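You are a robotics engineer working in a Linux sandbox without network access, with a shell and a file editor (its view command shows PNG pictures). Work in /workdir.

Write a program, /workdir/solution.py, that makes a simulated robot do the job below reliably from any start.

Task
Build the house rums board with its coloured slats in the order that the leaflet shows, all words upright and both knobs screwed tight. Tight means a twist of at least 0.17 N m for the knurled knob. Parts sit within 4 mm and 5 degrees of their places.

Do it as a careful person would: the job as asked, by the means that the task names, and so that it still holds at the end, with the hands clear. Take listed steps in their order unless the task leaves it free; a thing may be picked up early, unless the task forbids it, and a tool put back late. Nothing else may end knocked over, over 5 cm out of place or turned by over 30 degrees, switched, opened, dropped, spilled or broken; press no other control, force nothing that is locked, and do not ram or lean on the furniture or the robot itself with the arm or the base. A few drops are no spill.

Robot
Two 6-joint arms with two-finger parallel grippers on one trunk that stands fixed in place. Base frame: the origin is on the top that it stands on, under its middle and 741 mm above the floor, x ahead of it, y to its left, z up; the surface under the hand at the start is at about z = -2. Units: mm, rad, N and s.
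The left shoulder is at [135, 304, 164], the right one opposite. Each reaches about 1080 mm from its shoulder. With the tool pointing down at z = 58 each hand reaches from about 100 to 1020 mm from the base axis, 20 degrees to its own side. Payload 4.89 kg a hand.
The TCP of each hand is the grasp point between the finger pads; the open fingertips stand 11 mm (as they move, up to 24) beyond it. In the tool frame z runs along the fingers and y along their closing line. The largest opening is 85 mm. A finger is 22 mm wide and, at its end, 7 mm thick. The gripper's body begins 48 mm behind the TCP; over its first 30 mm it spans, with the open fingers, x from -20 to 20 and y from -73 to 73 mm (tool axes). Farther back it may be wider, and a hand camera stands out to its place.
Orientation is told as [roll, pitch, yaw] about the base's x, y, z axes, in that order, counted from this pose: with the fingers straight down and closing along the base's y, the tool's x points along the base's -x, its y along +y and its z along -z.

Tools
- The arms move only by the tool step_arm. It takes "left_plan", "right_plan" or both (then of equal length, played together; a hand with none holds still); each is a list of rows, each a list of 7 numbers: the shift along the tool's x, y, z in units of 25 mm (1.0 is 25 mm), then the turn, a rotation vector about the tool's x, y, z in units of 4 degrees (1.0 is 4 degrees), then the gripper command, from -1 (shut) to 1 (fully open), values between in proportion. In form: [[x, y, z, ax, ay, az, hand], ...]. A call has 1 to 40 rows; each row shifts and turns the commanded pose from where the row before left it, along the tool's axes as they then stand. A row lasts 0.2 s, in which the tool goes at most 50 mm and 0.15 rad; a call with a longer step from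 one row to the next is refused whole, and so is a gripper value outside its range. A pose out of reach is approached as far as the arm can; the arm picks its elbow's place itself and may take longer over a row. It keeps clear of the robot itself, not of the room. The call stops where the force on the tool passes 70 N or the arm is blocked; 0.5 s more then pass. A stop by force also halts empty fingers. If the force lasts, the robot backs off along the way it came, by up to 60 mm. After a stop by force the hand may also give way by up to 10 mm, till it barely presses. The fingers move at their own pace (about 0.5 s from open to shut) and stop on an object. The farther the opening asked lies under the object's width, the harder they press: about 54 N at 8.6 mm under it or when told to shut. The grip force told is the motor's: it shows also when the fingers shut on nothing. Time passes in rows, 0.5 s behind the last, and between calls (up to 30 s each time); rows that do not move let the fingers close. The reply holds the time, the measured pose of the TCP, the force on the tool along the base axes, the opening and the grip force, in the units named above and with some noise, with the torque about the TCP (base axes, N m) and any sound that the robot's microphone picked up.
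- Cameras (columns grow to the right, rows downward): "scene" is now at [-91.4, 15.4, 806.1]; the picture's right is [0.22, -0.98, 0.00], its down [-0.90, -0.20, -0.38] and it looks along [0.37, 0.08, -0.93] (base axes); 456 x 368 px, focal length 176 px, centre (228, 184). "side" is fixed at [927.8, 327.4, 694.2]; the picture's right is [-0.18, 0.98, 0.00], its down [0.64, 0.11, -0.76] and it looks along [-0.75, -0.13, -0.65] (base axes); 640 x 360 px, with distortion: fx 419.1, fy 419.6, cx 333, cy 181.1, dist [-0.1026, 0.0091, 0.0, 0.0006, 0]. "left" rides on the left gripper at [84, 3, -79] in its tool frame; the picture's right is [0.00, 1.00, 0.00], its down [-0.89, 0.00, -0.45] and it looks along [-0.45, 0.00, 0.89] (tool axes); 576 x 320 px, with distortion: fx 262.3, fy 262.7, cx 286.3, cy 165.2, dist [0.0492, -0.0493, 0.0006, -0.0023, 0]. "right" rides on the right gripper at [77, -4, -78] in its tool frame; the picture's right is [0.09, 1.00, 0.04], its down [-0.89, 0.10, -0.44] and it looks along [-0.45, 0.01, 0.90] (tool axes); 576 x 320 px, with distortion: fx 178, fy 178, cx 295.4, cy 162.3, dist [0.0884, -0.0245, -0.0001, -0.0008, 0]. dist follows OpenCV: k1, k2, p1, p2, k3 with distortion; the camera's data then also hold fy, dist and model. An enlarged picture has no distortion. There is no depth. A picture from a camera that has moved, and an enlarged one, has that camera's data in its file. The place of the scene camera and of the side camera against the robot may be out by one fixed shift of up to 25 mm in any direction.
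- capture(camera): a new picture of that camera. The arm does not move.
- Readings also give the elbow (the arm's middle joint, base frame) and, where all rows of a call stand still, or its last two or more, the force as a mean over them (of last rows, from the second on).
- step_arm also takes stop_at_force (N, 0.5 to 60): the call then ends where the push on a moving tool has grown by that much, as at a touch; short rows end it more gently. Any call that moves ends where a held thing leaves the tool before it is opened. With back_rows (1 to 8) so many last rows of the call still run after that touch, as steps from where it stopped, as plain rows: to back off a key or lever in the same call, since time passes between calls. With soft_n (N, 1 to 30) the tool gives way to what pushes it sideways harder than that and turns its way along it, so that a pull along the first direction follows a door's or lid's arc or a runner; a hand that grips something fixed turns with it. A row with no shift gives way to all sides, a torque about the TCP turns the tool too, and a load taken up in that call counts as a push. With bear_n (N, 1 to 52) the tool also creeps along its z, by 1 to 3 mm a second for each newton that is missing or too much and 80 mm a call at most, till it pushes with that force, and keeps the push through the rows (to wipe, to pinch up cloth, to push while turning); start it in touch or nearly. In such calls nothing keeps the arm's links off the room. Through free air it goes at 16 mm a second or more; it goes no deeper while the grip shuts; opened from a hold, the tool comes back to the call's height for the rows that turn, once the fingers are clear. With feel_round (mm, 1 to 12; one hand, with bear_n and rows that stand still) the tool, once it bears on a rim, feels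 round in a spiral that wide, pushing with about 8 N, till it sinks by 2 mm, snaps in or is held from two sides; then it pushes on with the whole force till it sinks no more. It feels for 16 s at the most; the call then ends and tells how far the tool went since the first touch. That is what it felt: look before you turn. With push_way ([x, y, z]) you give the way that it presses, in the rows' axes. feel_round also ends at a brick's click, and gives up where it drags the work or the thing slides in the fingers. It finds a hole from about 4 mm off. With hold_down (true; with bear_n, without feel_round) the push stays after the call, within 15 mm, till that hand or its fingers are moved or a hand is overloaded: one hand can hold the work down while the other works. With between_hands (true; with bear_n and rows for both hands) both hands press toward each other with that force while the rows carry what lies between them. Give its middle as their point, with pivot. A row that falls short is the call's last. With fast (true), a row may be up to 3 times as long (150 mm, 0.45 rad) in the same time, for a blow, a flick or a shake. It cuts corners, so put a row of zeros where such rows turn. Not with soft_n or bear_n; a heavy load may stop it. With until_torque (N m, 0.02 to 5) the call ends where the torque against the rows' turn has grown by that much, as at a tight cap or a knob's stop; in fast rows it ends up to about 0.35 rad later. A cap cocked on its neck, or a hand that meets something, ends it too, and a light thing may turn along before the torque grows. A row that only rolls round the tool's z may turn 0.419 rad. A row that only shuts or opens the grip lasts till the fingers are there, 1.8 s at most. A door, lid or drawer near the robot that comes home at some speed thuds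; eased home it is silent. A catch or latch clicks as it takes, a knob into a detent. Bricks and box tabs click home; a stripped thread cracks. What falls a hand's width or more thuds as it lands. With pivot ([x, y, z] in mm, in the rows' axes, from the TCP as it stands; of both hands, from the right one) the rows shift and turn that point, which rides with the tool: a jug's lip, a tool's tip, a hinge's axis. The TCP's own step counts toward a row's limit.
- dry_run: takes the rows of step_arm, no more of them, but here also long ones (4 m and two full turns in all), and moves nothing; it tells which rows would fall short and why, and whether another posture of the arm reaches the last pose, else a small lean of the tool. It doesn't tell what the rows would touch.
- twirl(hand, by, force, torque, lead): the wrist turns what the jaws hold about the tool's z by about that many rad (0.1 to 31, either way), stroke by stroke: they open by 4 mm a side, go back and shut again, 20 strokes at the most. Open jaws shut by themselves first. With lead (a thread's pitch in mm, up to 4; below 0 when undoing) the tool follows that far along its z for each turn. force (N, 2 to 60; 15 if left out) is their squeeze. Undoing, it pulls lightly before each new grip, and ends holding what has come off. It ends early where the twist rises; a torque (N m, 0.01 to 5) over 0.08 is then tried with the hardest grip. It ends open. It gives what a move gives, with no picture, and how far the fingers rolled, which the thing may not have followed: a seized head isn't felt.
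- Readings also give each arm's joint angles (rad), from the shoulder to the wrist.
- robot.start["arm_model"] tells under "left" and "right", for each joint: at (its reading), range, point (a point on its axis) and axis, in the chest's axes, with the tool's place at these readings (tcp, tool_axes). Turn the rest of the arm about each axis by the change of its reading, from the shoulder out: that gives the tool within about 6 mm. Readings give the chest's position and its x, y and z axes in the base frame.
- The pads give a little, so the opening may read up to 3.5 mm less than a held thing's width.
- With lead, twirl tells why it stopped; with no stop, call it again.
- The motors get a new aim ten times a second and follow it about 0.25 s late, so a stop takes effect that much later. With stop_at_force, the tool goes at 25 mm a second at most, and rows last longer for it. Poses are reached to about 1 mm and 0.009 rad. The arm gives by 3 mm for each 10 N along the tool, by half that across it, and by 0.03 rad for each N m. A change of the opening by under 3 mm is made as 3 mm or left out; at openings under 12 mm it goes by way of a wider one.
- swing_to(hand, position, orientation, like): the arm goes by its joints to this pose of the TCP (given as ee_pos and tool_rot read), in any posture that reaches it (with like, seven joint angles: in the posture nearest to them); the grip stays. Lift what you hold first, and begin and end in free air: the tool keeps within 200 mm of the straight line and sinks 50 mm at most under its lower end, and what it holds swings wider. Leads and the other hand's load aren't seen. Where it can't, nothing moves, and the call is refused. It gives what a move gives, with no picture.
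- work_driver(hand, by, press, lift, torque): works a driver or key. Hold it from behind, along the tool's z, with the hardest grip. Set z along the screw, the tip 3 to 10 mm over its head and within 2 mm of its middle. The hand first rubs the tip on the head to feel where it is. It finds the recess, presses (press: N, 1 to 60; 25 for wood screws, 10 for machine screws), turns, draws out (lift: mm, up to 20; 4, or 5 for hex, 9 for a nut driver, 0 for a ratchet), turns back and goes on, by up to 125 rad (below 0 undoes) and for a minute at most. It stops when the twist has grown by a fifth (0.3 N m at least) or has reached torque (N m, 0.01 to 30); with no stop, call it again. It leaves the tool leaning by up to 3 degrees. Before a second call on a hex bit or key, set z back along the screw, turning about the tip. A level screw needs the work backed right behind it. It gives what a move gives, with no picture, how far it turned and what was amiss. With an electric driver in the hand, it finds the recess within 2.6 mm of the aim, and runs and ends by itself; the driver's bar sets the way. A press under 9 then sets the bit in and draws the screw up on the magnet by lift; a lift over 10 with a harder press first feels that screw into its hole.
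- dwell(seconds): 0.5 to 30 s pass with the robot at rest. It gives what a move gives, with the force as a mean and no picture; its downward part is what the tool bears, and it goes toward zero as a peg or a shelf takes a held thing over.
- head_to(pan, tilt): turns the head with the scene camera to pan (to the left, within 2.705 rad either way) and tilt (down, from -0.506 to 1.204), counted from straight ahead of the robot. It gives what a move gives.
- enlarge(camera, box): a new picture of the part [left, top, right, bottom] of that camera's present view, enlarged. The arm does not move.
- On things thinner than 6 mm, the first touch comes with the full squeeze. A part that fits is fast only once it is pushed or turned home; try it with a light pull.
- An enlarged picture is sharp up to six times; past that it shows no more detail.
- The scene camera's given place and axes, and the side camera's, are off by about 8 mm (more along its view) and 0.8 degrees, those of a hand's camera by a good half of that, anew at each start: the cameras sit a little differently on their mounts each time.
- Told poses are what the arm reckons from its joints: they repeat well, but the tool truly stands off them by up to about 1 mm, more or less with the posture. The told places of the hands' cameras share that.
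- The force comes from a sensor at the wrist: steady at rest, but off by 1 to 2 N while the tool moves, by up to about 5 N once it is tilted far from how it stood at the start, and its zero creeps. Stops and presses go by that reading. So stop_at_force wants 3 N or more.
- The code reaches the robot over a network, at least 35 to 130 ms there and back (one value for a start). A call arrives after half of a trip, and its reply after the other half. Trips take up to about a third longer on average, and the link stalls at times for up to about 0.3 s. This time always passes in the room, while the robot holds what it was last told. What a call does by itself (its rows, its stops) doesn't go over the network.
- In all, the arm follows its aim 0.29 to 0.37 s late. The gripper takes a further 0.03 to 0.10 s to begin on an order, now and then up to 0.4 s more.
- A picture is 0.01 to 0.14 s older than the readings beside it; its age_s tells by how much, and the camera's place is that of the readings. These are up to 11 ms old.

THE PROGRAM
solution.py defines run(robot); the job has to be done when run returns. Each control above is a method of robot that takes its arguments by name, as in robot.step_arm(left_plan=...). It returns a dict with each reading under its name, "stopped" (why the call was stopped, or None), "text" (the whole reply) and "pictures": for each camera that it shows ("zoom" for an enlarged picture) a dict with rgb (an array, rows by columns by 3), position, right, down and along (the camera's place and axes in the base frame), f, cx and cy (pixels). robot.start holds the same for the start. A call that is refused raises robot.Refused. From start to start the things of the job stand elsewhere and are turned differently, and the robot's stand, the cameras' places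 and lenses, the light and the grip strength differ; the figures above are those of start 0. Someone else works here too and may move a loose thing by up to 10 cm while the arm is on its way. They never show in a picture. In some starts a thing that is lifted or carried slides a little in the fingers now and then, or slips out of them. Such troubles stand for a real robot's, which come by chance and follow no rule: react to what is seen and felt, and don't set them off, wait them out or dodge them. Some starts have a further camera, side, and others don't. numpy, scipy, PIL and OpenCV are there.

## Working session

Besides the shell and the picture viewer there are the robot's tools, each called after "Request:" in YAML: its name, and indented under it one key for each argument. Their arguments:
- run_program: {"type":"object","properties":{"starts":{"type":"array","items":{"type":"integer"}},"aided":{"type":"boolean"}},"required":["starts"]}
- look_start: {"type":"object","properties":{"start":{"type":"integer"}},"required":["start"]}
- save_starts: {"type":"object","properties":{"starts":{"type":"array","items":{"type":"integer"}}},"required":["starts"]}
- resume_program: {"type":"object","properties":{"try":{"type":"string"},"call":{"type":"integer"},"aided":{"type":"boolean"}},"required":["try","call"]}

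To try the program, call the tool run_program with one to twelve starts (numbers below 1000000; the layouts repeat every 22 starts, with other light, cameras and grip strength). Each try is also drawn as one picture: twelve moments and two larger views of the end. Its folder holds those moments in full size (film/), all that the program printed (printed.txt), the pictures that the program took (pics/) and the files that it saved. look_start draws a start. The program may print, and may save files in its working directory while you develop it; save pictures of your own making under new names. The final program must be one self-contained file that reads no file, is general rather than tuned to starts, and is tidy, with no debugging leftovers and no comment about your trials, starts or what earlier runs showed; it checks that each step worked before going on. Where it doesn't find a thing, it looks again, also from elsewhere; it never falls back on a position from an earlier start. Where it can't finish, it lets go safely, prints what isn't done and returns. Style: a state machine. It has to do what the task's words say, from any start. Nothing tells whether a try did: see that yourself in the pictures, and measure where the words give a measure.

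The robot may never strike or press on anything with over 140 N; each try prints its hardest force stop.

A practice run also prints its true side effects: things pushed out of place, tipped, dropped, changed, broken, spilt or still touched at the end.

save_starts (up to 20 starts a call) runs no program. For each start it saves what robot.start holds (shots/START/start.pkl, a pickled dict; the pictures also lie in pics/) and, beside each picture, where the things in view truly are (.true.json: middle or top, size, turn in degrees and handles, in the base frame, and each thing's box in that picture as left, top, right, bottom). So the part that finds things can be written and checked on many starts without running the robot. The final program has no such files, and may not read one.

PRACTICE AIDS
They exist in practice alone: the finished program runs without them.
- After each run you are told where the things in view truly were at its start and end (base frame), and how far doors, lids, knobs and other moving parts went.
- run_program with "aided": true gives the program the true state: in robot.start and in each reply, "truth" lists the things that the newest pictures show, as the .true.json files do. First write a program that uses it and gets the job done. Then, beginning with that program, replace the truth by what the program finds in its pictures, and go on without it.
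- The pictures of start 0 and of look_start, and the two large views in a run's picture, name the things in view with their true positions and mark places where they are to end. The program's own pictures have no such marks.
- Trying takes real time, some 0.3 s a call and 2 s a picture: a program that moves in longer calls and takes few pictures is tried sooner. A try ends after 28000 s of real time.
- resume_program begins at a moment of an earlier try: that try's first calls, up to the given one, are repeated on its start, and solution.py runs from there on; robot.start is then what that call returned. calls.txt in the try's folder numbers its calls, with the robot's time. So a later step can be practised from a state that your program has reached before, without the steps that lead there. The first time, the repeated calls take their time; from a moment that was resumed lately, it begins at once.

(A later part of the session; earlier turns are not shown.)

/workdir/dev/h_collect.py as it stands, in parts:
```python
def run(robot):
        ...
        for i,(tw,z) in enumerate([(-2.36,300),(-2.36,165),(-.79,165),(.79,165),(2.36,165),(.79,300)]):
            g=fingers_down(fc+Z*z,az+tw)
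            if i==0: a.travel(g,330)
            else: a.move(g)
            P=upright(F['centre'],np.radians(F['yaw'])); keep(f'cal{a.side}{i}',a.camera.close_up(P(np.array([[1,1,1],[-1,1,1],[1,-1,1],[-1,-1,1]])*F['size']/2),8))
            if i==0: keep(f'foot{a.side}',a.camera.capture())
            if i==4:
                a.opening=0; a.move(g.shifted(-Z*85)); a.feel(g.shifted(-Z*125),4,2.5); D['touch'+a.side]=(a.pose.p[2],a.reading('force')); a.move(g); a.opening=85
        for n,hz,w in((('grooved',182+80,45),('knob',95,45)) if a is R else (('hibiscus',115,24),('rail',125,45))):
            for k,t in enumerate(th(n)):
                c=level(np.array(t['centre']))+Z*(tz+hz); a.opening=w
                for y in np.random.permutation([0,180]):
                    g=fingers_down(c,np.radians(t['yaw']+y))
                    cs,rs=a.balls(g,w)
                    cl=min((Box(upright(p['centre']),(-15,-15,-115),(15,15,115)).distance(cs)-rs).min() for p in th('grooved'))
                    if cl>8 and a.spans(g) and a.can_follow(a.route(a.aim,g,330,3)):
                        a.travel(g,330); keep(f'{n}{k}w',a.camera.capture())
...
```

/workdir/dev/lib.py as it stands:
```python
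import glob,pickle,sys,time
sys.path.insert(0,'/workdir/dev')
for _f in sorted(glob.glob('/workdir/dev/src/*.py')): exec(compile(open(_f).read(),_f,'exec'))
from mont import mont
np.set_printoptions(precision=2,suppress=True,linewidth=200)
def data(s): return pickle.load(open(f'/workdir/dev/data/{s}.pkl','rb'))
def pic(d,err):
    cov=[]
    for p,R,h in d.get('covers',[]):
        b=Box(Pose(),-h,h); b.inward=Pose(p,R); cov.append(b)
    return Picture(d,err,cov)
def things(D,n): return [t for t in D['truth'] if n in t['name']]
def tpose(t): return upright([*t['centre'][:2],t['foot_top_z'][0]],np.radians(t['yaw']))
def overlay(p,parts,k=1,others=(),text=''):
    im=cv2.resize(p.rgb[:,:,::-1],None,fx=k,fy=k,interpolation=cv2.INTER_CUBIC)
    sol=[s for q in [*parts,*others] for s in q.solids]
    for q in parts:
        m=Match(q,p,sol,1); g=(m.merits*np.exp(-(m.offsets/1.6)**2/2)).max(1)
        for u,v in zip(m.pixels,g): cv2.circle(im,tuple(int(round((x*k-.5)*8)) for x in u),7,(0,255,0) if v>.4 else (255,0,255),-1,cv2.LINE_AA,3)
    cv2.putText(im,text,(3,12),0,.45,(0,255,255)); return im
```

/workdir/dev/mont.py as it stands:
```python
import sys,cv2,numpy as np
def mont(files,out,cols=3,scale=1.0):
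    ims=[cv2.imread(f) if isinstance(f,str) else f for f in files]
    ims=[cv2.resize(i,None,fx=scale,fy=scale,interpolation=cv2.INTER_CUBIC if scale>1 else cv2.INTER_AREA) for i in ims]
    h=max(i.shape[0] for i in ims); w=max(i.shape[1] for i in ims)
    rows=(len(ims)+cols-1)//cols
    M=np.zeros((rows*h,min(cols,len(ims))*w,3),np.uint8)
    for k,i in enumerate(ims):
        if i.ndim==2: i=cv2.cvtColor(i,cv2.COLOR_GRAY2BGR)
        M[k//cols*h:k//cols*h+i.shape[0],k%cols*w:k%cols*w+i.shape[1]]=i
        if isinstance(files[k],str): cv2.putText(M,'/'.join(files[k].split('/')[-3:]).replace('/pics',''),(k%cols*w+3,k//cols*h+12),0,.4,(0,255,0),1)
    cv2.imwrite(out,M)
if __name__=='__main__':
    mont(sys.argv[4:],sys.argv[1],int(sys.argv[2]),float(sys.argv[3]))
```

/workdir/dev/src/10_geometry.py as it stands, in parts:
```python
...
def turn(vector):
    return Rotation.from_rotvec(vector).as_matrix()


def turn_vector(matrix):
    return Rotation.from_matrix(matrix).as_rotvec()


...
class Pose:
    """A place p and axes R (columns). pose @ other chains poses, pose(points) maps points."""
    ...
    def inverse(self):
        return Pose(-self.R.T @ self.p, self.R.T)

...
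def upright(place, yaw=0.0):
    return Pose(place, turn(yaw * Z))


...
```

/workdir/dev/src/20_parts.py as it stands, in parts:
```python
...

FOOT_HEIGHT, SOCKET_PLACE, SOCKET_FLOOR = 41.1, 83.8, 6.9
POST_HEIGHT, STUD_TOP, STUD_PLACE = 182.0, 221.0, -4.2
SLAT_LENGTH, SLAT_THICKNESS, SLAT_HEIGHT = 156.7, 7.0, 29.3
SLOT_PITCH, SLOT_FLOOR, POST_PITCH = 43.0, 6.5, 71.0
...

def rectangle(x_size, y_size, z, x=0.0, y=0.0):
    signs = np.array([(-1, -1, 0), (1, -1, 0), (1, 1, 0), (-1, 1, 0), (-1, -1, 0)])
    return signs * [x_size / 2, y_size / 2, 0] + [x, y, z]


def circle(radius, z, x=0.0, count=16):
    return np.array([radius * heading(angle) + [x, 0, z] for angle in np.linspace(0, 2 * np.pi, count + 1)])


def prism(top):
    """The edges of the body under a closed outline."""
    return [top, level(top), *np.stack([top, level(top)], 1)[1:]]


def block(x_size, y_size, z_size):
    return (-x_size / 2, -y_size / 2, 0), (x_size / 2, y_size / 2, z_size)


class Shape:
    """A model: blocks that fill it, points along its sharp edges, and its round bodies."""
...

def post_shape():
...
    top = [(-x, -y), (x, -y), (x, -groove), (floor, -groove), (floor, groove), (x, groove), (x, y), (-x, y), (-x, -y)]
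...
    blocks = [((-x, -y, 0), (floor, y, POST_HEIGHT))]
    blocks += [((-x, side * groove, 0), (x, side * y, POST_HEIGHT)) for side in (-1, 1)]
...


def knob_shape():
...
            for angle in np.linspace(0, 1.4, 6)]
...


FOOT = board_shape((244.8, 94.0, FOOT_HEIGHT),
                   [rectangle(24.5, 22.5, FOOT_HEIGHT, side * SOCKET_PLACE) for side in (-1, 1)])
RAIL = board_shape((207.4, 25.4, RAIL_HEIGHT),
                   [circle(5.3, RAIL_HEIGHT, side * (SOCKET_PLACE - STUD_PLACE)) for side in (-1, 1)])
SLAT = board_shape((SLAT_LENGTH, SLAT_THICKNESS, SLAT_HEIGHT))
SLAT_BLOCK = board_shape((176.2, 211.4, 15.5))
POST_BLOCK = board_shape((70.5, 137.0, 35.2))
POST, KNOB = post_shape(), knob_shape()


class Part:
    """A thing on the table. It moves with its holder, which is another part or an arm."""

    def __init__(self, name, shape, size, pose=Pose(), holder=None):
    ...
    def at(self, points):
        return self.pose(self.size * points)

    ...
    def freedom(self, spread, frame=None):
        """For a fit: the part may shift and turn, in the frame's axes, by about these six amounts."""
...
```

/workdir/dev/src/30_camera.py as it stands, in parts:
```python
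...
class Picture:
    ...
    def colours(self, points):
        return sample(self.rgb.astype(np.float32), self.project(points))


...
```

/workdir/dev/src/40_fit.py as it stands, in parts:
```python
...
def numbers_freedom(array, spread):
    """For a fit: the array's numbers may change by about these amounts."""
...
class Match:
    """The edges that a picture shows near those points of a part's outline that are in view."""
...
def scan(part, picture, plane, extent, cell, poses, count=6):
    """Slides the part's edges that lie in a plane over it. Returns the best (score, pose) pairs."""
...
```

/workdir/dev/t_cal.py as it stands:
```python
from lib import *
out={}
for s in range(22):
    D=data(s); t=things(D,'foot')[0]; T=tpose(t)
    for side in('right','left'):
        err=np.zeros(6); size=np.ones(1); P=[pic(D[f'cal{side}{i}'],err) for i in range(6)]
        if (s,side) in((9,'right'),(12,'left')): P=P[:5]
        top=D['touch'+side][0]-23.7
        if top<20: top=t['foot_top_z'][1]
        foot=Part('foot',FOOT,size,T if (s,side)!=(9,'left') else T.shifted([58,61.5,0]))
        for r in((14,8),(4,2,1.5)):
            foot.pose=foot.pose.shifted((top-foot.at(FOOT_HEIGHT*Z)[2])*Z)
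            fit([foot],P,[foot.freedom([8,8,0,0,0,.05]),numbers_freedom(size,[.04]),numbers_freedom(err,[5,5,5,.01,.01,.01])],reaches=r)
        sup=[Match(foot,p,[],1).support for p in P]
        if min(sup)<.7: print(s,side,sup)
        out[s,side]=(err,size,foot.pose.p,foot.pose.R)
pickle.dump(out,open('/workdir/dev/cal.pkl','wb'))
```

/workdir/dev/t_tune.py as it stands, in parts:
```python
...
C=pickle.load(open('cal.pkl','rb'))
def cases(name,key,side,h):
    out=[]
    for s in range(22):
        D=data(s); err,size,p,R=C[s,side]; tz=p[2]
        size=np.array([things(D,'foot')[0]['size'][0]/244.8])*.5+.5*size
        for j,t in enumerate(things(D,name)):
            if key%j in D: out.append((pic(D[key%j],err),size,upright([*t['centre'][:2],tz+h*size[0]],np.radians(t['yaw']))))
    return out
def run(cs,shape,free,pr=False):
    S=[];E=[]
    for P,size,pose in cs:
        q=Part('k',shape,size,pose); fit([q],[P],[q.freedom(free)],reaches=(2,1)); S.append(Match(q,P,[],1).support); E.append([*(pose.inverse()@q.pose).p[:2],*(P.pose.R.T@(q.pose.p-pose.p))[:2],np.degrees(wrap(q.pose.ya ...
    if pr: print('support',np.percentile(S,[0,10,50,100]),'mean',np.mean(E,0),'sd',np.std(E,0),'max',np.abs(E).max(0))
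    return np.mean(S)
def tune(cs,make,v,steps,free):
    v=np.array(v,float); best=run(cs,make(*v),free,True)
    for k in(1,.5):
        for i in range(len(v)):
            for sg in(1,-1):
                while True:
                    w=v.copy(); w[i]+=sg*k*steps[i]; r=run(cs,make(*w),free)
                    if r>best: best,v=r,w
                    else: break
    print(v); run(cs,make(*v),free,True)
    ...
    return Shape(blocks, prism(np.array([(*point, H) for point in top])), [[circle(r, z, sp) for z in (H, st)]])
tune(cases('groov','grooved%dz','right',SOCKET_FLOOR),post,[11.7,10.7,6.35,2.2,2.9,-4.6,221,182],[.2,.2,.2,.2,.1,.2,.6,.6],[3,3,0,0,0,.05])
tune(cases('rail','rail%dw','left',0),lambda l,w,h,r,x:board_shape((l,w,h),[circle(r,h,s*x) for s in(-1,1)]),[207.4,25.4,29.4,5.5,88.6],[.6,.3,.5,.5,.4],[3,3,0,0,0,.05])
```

View /workdir/dev/m.png

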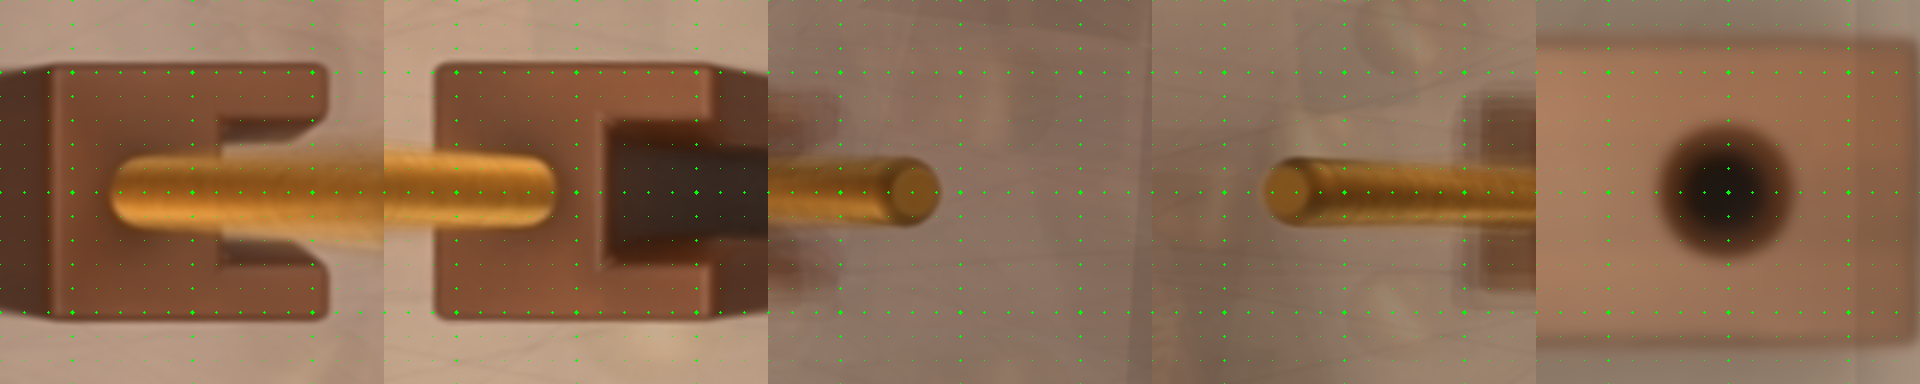

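```bash
cd /workdir/dev && python3 - <<'E'
import re
f='src/20_parts.py'; s=open(f).read()
s=s.replace("41.1, 84.0, 6.9","41.1, 83.8, 6.9").replace("182.0, 221.0, -4.6","182.0, 221.0, -4.2").replace("RAIL_HEIGHT, KNOB_HEIGHT = 29.4, 18.8","RAIL_HEIGHT, KNOB_HEIGHT, KNOB_WIDTH = 29.3, 18.8, 24.0")
a=s.index("def post_shape"); b=s.index("FOOT = board")
s=s[:a]+'''def post_shape():
    x, y, groove, floor = 11.5, 10.75, 6.2, 2.3
    top = [(-x, -y), (x, -y), (x, -groove), (floor, -groove), (floor, groove), (x, groove), (x, y), (-x, y), (-x, -y)]
    edges = prism(np.array([(*point, POST_HEIGHT) for point in top]))
    blocks = [((-x, -y, 0), (floor, y, POST_HEIGHT))]
    blocks += [((-x, side * groove, 0), (x, side * y, POST_HEIGHT)) for side in (-1, 1)]
    stud = [circle(radius, z, STUD_PLACE) for radius, z in ((2.85, POST_HEIGHT), (2.85, STUD_TOP - 1), (2, STUD_TOP))]
    return Shape(blocks, [edge for edge in edges if edge[0, 0] != floor], [stud])


def knob_shape():
    dome = [circle(12.25 * np.cos(angle), 13.8 + (KNOB_HEIGHT - 14.8) * np.sin(angle), count=40)
            for angle in np.linspace(0, 1.4, 6)]
    return Shape([block(15, 15, 13.8)], [dome[0]], [[circle(11.8, 2.7, count=40), *dome]])


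'''+s[b:]
s=s.replace("circle(5.5, RAIL","circle(5.3, RAIL")
open(f,'w').write(s)
E
python3 t_cal.py; python3 - <<'E'
exec(open('/workdir/dev/t_tune.py').read().split('def tune')[0])
run(cases('knob','knob%dz','right',0),KNOB,[3,3,0,0,0,0],True)
run(cases('groov','grooved%dz','right',SOCKET_FLOOR),POST,[3,3,0,0,0,.05],True)
run(cases('rail','rail%dw','left',0),RAIL,[3,3,0,0,0,.05],True)
run(cases('hibiscus','hibiscus%dw','left',SLOT_FLOOR),SLAT,[3,3,0,0,0,.05],True)
# scene camera errors and the leaflet
ims=[];SC={}
for s in range(22):
    D=data(s); _,size,p,R=C[s,'right']; err=np.zeros(6); M=pic(D['mosaic'],err)
    ps=[Part(n,sh,size,tpose(t)) for n,sh in(('foot',FOOT),('rail',RAIL),('slat block',SLAT_BLOCK),('post block',POST_BLOCK),('groov',POST),('knob',KNOB)) for t in things(D,n)]
    f=ps[0]; c=scan(f,M,Pose(f.at(FOOT_HEIGHT*Z)),(180,180),2.5,[f.pose])[0][1]; err[:3]=M.told.R.T@(f.pose.p-c.p)
    fit(ps,[M],[numbers_freedom(err,[10,10,20,.015,.015,.015])],reaches=(12,8,4,3)); SC[s]=err
    t=things(D,'leaflet')[0]; L=pic(D['leaflet'],err); w=t['size'][0]
    pose=tpose(t)@Pose([0,-t['size'][1]/2,0],turn(np.radians(55)*X))
    sh=Shape([((-210,0,-3),(210,324,0))],[rectangle(420,324,0,0,162)]); q=Part('l',sh,np.array([w/420]),pose)
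    fit([q],[L],[q.freedom([5,5,5,.1,.03,.03],pose)],reaches=(15,10,4))
    print(s,err[:3],np.degrees(err[3:]),'%.2f'%np.mean([Match(x,M,[b for y in ps for b in y.solids],1).support for x in ps]),(pose.inverse()@q.pose).p,np.degrees(turn_vector(pose.R.T@q.pose.R)),'%.2f'%Match(q,L,[],1).support)
    a,b=np.meshgrid(np.arange(-220,220,.5)+.25,np.arange(334,-10,-.5)-.25); ims.append(L.colours(q.at(np.stack([a,b,0*a],-1)))[:,:,::-1])
pickle.dump(SC,open('scene_err.pkl','wb'))
m=np.median(ims,0).astype(np.uint8).copy()
for x in range(-200,201,20):
    cv2.putText(m,str(x),((x+220)*2-10,10),0,.3,(0,255,0))
    for y in range(0,330,20): cv2.circle(m,((x+220)*2,(334-y)*2),1,(255,0,0),-1); cv2.putText(m,str(y),(0,(334-y)*2),0,.3,(0,255,0))
mont([m,ims[3].astype(np.uint8)],'m.png',2,1)
E
```

```text
support [0.77 0.79 0.82 0.87] mean [-0.04  0.06 -0.08  0.07  0.  ] sd [0.37 0.48 0.48 0.33 0.  ] max [1.07 1.38 1.39 0.97 0.  ]
support [0.54 0.56 0.72 0.79] mean [ 0.31 -0.04  0.08  0.4   0.08] sd [0.6  0.4  0.39 0.46 0.8 ] max [1.51 0.93 0.93 1.34 1.62]
support [0.79 0.8  0.85 0.88] mean [-0.12 -0.09 -0.1  -0.22 -0.03] sd [0.5  0.37 0.37 0.41 0.39] max [1.03 0.96 0.96 0.94 0.83]
support [0.82 0.84 0.87 0.91] mean [-0.25 -0.13 -0.11 -0.95  0.02] sd [1.2  0.44 0.46 0.56 0.35] max [2.69 0.94 0.99 2.46 0.59]
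0 [ -1.6  -12.85  12.14] [-0.08 -0.17 -0.41] 0.81 [ 2.37  2.21 -1.58] [ 0.65 -1.43  0.46] 0.71
1 [-8.21 27.8  -3.83] [-0.3  -0.42  0.52] 0.80 [ 1.44  1.44 -5.59] [1.   0.18 0.3 ] 0.74
2 [-20.11  -1.46  11.89] [-0.81  0.39  0.22] 0.76 [0.6  3.02 3.04] [5.78 0.54 0.19] 0.99
3 [-17.76   5.69  -5.29] [-0.07  0.26 -0.33] 0.78 [0.35 4.4  3.81] [ 5.88  0.64 -0.23] 0.80
4 [-0.24 16.91 -7.59] [-0.46  0.81 -0.3 ] 0.78 [0.77 3.14 3.71] [5.52 0.33 0.28] 0.98
5 [ 4.71 -5.21  0.5 ] [-1.15 -0.98 -0.33] 0.81 [0.98 4.22 3.58] [5.62 0.13 0.36] 0.94
6 [  8.77 -14.36  11.17] [-0.66  0.2  -0.92] 0.80 [ 2.27  2.72 -1.46] [-0.54  0.94  0.02] 0.66
7 [-13.61 -12.56   7.93] [ 0.63 -0.24 -0.53] 0.77 [0.76 3.22 1.43] [ 6.25 -0.01  0.17] 0.77
8 [  9.38 -13.44  -2.04] [-0.64 -0.02  0.31] 0.84 [ 1.22  2.05 -3.85] [ 0.8  -0.9   0.47] 0.69
9 [11.62  4.71 -6.92] [0.1  0.01 0.54] 0.83 [ 0.07  0.61 -4.71] [ 7.54 -0.37  0.25] 0.79
10 [-27.44   3.12   4.46] [ 0.34 -0.07  0.03] 0.82 [-3.06  0.18 -6.67] [ 1.72 -0.08 -0.09] 0.73
11 [-18.82 -13.02  -9.93] [ 0.32  0.25 -0.07] 0.78 [ 0.45  1.81 -3.4 ] [ 7.7  -0.01  0.19] 0.77
12 [  2.56 -10.88   9.3 ] [-0.98  0.92  0.24] 0.79 [ 4.28  0.83 -7.72] [ 1.33  1.27 -0.25] 0.75
13 [-9.65 -8.58 12.64] [-0.7   0.38 -0.23] 0.81 [0.01 2.48 1.71] [6.18 0.1  0.06] 0.78
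14 [13.91 -1.27 -8.03] [-0.33  0.1   0.28] 0.80 [ 4.25  0.73 -7.89] [ 1.03  0.78 -0.01] 0.68
15 [  1.94 -12.24   8.62] [ 0.12 -0.59  0.29] 0.82 [0.29 2.4  0.03] [ 5.93 -0.28  0.24] 0.76
16 [ 1.58  8.55 13.25] [-0.75 -0.84  0.68] 0.80 [-4.23  0.97 -6.49] [ 3.14  0.07 -0.35] 0.88
17 [ -5.8  -14.75   6.26] [ 0.59 -0.24 -0.14] 0.83 [ 2.7   1.47 -4.47] [ 1.21 -0.85  0.67] 0.66
18 [18.58 -2.93 10.01] [-0.07 -0.45  0.26] 0.79 [ 3.25  1.64 -6.69] [ 0.4   1.13 -0.62] 0.67
19 [ 12.81 -20.17   2.5 ] [ 0.02  0.27 -0.07] 0.79 [3.86 0.24 0.96] [ 0.35  2.23 -1.38] 0.58
20 [ -7.69 -23.03   5.85] [-0.05  0.18  0.08] 0.66 [ 2.47  1.67 -5.38] [ 1.05 -0.27 -0.39] 0.67
21 [-20.61   6.96   5.85] [-1.18  0.07 -0.29] 0.79 [-0.01  3.95  2.22] [ 5.68  0.06 -0.02] 0.98
```

View /workdir/dev/m.png

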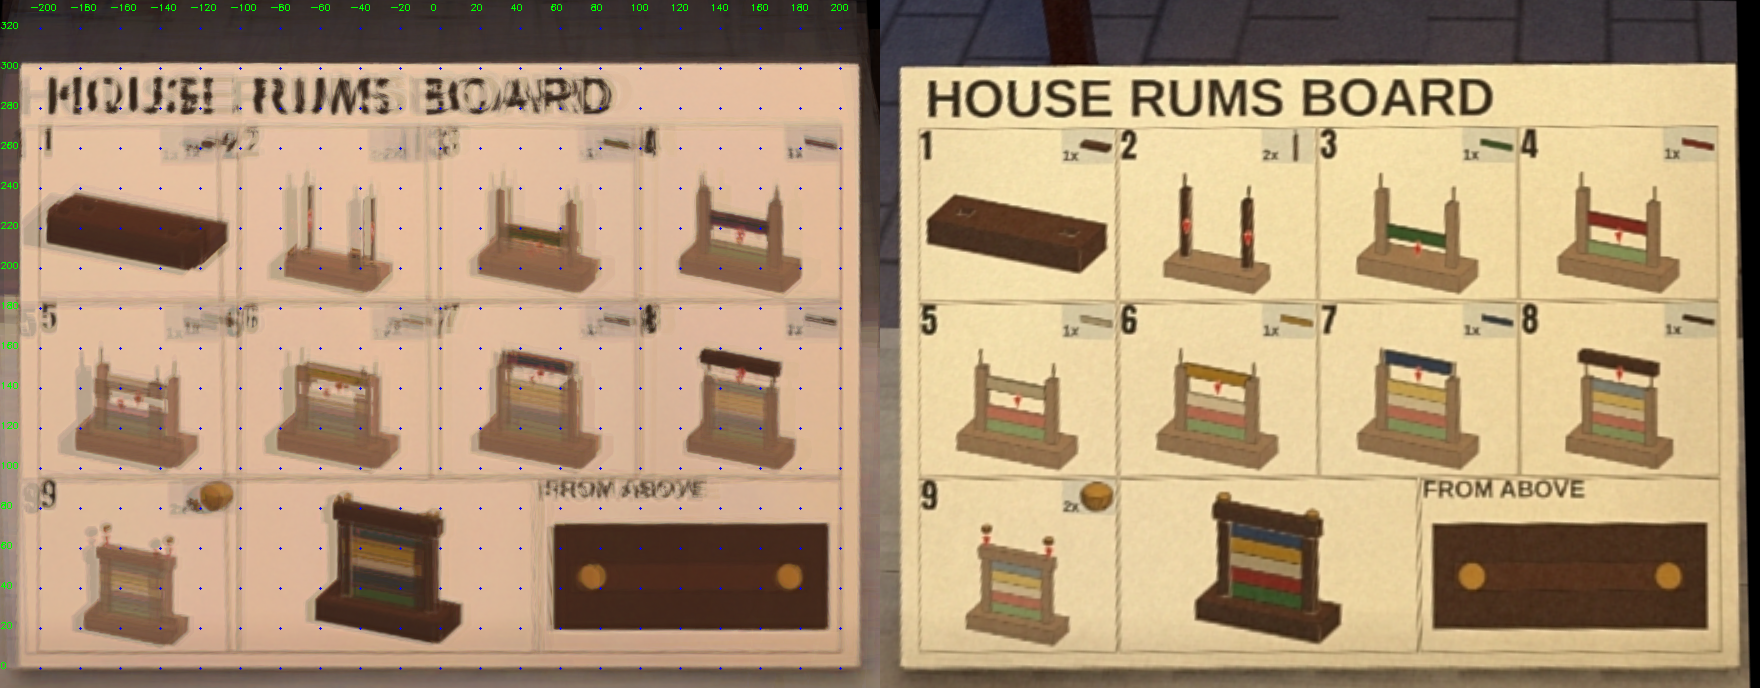

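```bash
cd /workdir/dev && python3 - <<'E'
f='src/20_parts.py'; s=open(f).read()
s=s.replace('''POST, KNOB = post_shape(), knob_shape()
''','''POST, KNOB = post_shape(), knob_shape()

# The leaflet leans back. SHEET maps its printed side, from the middle of the lower edge on.
SHEET = Pose(R=turn(np.radians(61) * X))
LEAFLET = Shape([((-210, 0, -4), (210, 303, 0))], [rectangle(420, 303, 0, 0, 151.5), rectangle(137, 52, 0, 125.5, 46)])
''')
open(f,'w').write(s)
E
cat > t.py <<'E'
from lib import *
ims=[]; LF={}
for s in range(22):
    D=data(s); t=things(D,'leaflet')[0]; err=np.zeros(6); W=pic(D['wide'],err); L=pic(D['leaflet'],err); t0=time.time()
    q=Part('l',LEAFLET,np.ones(1)); found=[]
    for x in np.arange(380,800,35):
        for yaw in np.radians(np.arange(-114,-65,8)):
            pl=upright([x,0,0],yaw)@SHEET
            found+=scan(q,W,pl@Pose(150*Y),(750,400),7,[pl],1)
    found.sort(key=lambda f:-f[0]); q.pose=found[0][1]
    fit([q],[W],[q.freedom([20,20,20,0,0,.08])],reaches=(20,12,8))
    fit([q],[L],[q.freedom([10,10,10,.03,.03,.04])],reaches=(8,5,3))
    eye=W.pose.p; k=eye[2]/(eye[2]-q.pose.p[2]); q.pose=Pose(eye+k*(q.pose.p-eye),q.pose.R); q.size*=k
    print(s,'%.2f %.2f'%(found[0][0],Match(q,L,[],1).support),q.middle-t['centre'],'%.0f'%(q.size[0]*420-t['size'][0]),'%.1f'%(np.degrees(q.pose.yaw)-t['yaw']),'%.1fs'%(time.time()-t0))
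    a,b=np.meshgrid(np.arange(-220,220,.25)+.125,np.arange(280,0,-.25)-.125); im=L.colours(q.at(np.stack([a,b,0*a],-1)))[:,:,::-1]; ims.append(im/np.median(im,(0,1))*230)
    LF[s]=(q.pose.p,q.pose.R,q.size)
pickle.dump(LF,open('leaf.pkl','wb'))
m=np.clip(np.mean(ims,0),0,255).astype(np.uint8).copy()
sd=np.std(ims,0).mean(-1); m[...,1]=np.clip(m[...,1]+4*np.maximum(sd-12,0),0,255)
for x in range(-200,201,10):
    cv2.putText(m,str(x),((x+220)*4-10,10),0,.3,(255,0,0))
    for y in range(0,280,10): cv2.circle(m,((x+220)*4,(280-y)*4),1+(x%50==0 and y%50==0),(255,0,0),-1); cv2.putText(m,str(y),(0,(280-y)*4),0,.3,(0,255,0))
cv2.imwrite('m.png',m)
E
python3 t.py
```

```text
0 0.86 0.97 [-28.54  -4.94   2.36] 4 -0.1 0.9s
1 0.86 0.98 [16.78 -8.38  8.3 ] 4 1.1 0.8s
2 0.90 0.98 [ -0.53 -11.33  10.63] 8 1.2 0.8s
3 0.83 0.98 [-10.73 -17.1    2.61] -0 0.2 0.8s
4 0.89 0.98 [ 9.74 10.71  3.31] 3 0.6 0.8s
5 0.79 0.94 [ -1.47 -13.73   6.45] 6 -0.1 0.8s
6 0.81 0.98 [-17.54   9.34   3.81] 8 -0.1 0.8s
7 0.86 0.98 [-45.19 -19.26   0.28] -2 -0.3 0.8s
8 0.85 0.98 [-23.33  13.29   1.28] -0 0.9 0.7s
9 0.89 0.97 [-21.29  12.95   4.25] -5 0.8 0.7s
10 0.86 0.97 [-28.65 -28.38   5.8 ] -2 -0.2 0.8s
11 0.86 0.98 [-47.5  -17.06   2.87] -11 0.3 0.7s
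12 0.71 0.92 [-10.75  20.2    7.06] 8 1.1 0.8s
13 0.82 0.98 [-9.81 -5.59  4.19] 9 0.2 0.8s
14 0.82 0.98 [-21.98  18.39   3.57] -4 1.1 0.8s
15 0.82 0.93 [-35.34  -4.85   5.05] -0 0.3 0.7s
16 0.85 0.97 [ 15.76 -10.33   6.62] 16 -0.0 0.7s
17 0.77 0.97 [-51.48 -14.66   2.63] -6 0.5 0.7s
18 0.89 0.98 [-21.77  12.75   7.28] 3 0.2 0.8s
19 0.87 0.98 [-48.21  18.42   4.49] -6 0.6 0.8s
20 0.80 0.97 [-45.4   -2.36   3.45] -1 -0.2 0.7s
21 0.87 0.98 [ 16.97 -20.81  11.12] 9 -0.0 0.7s
```

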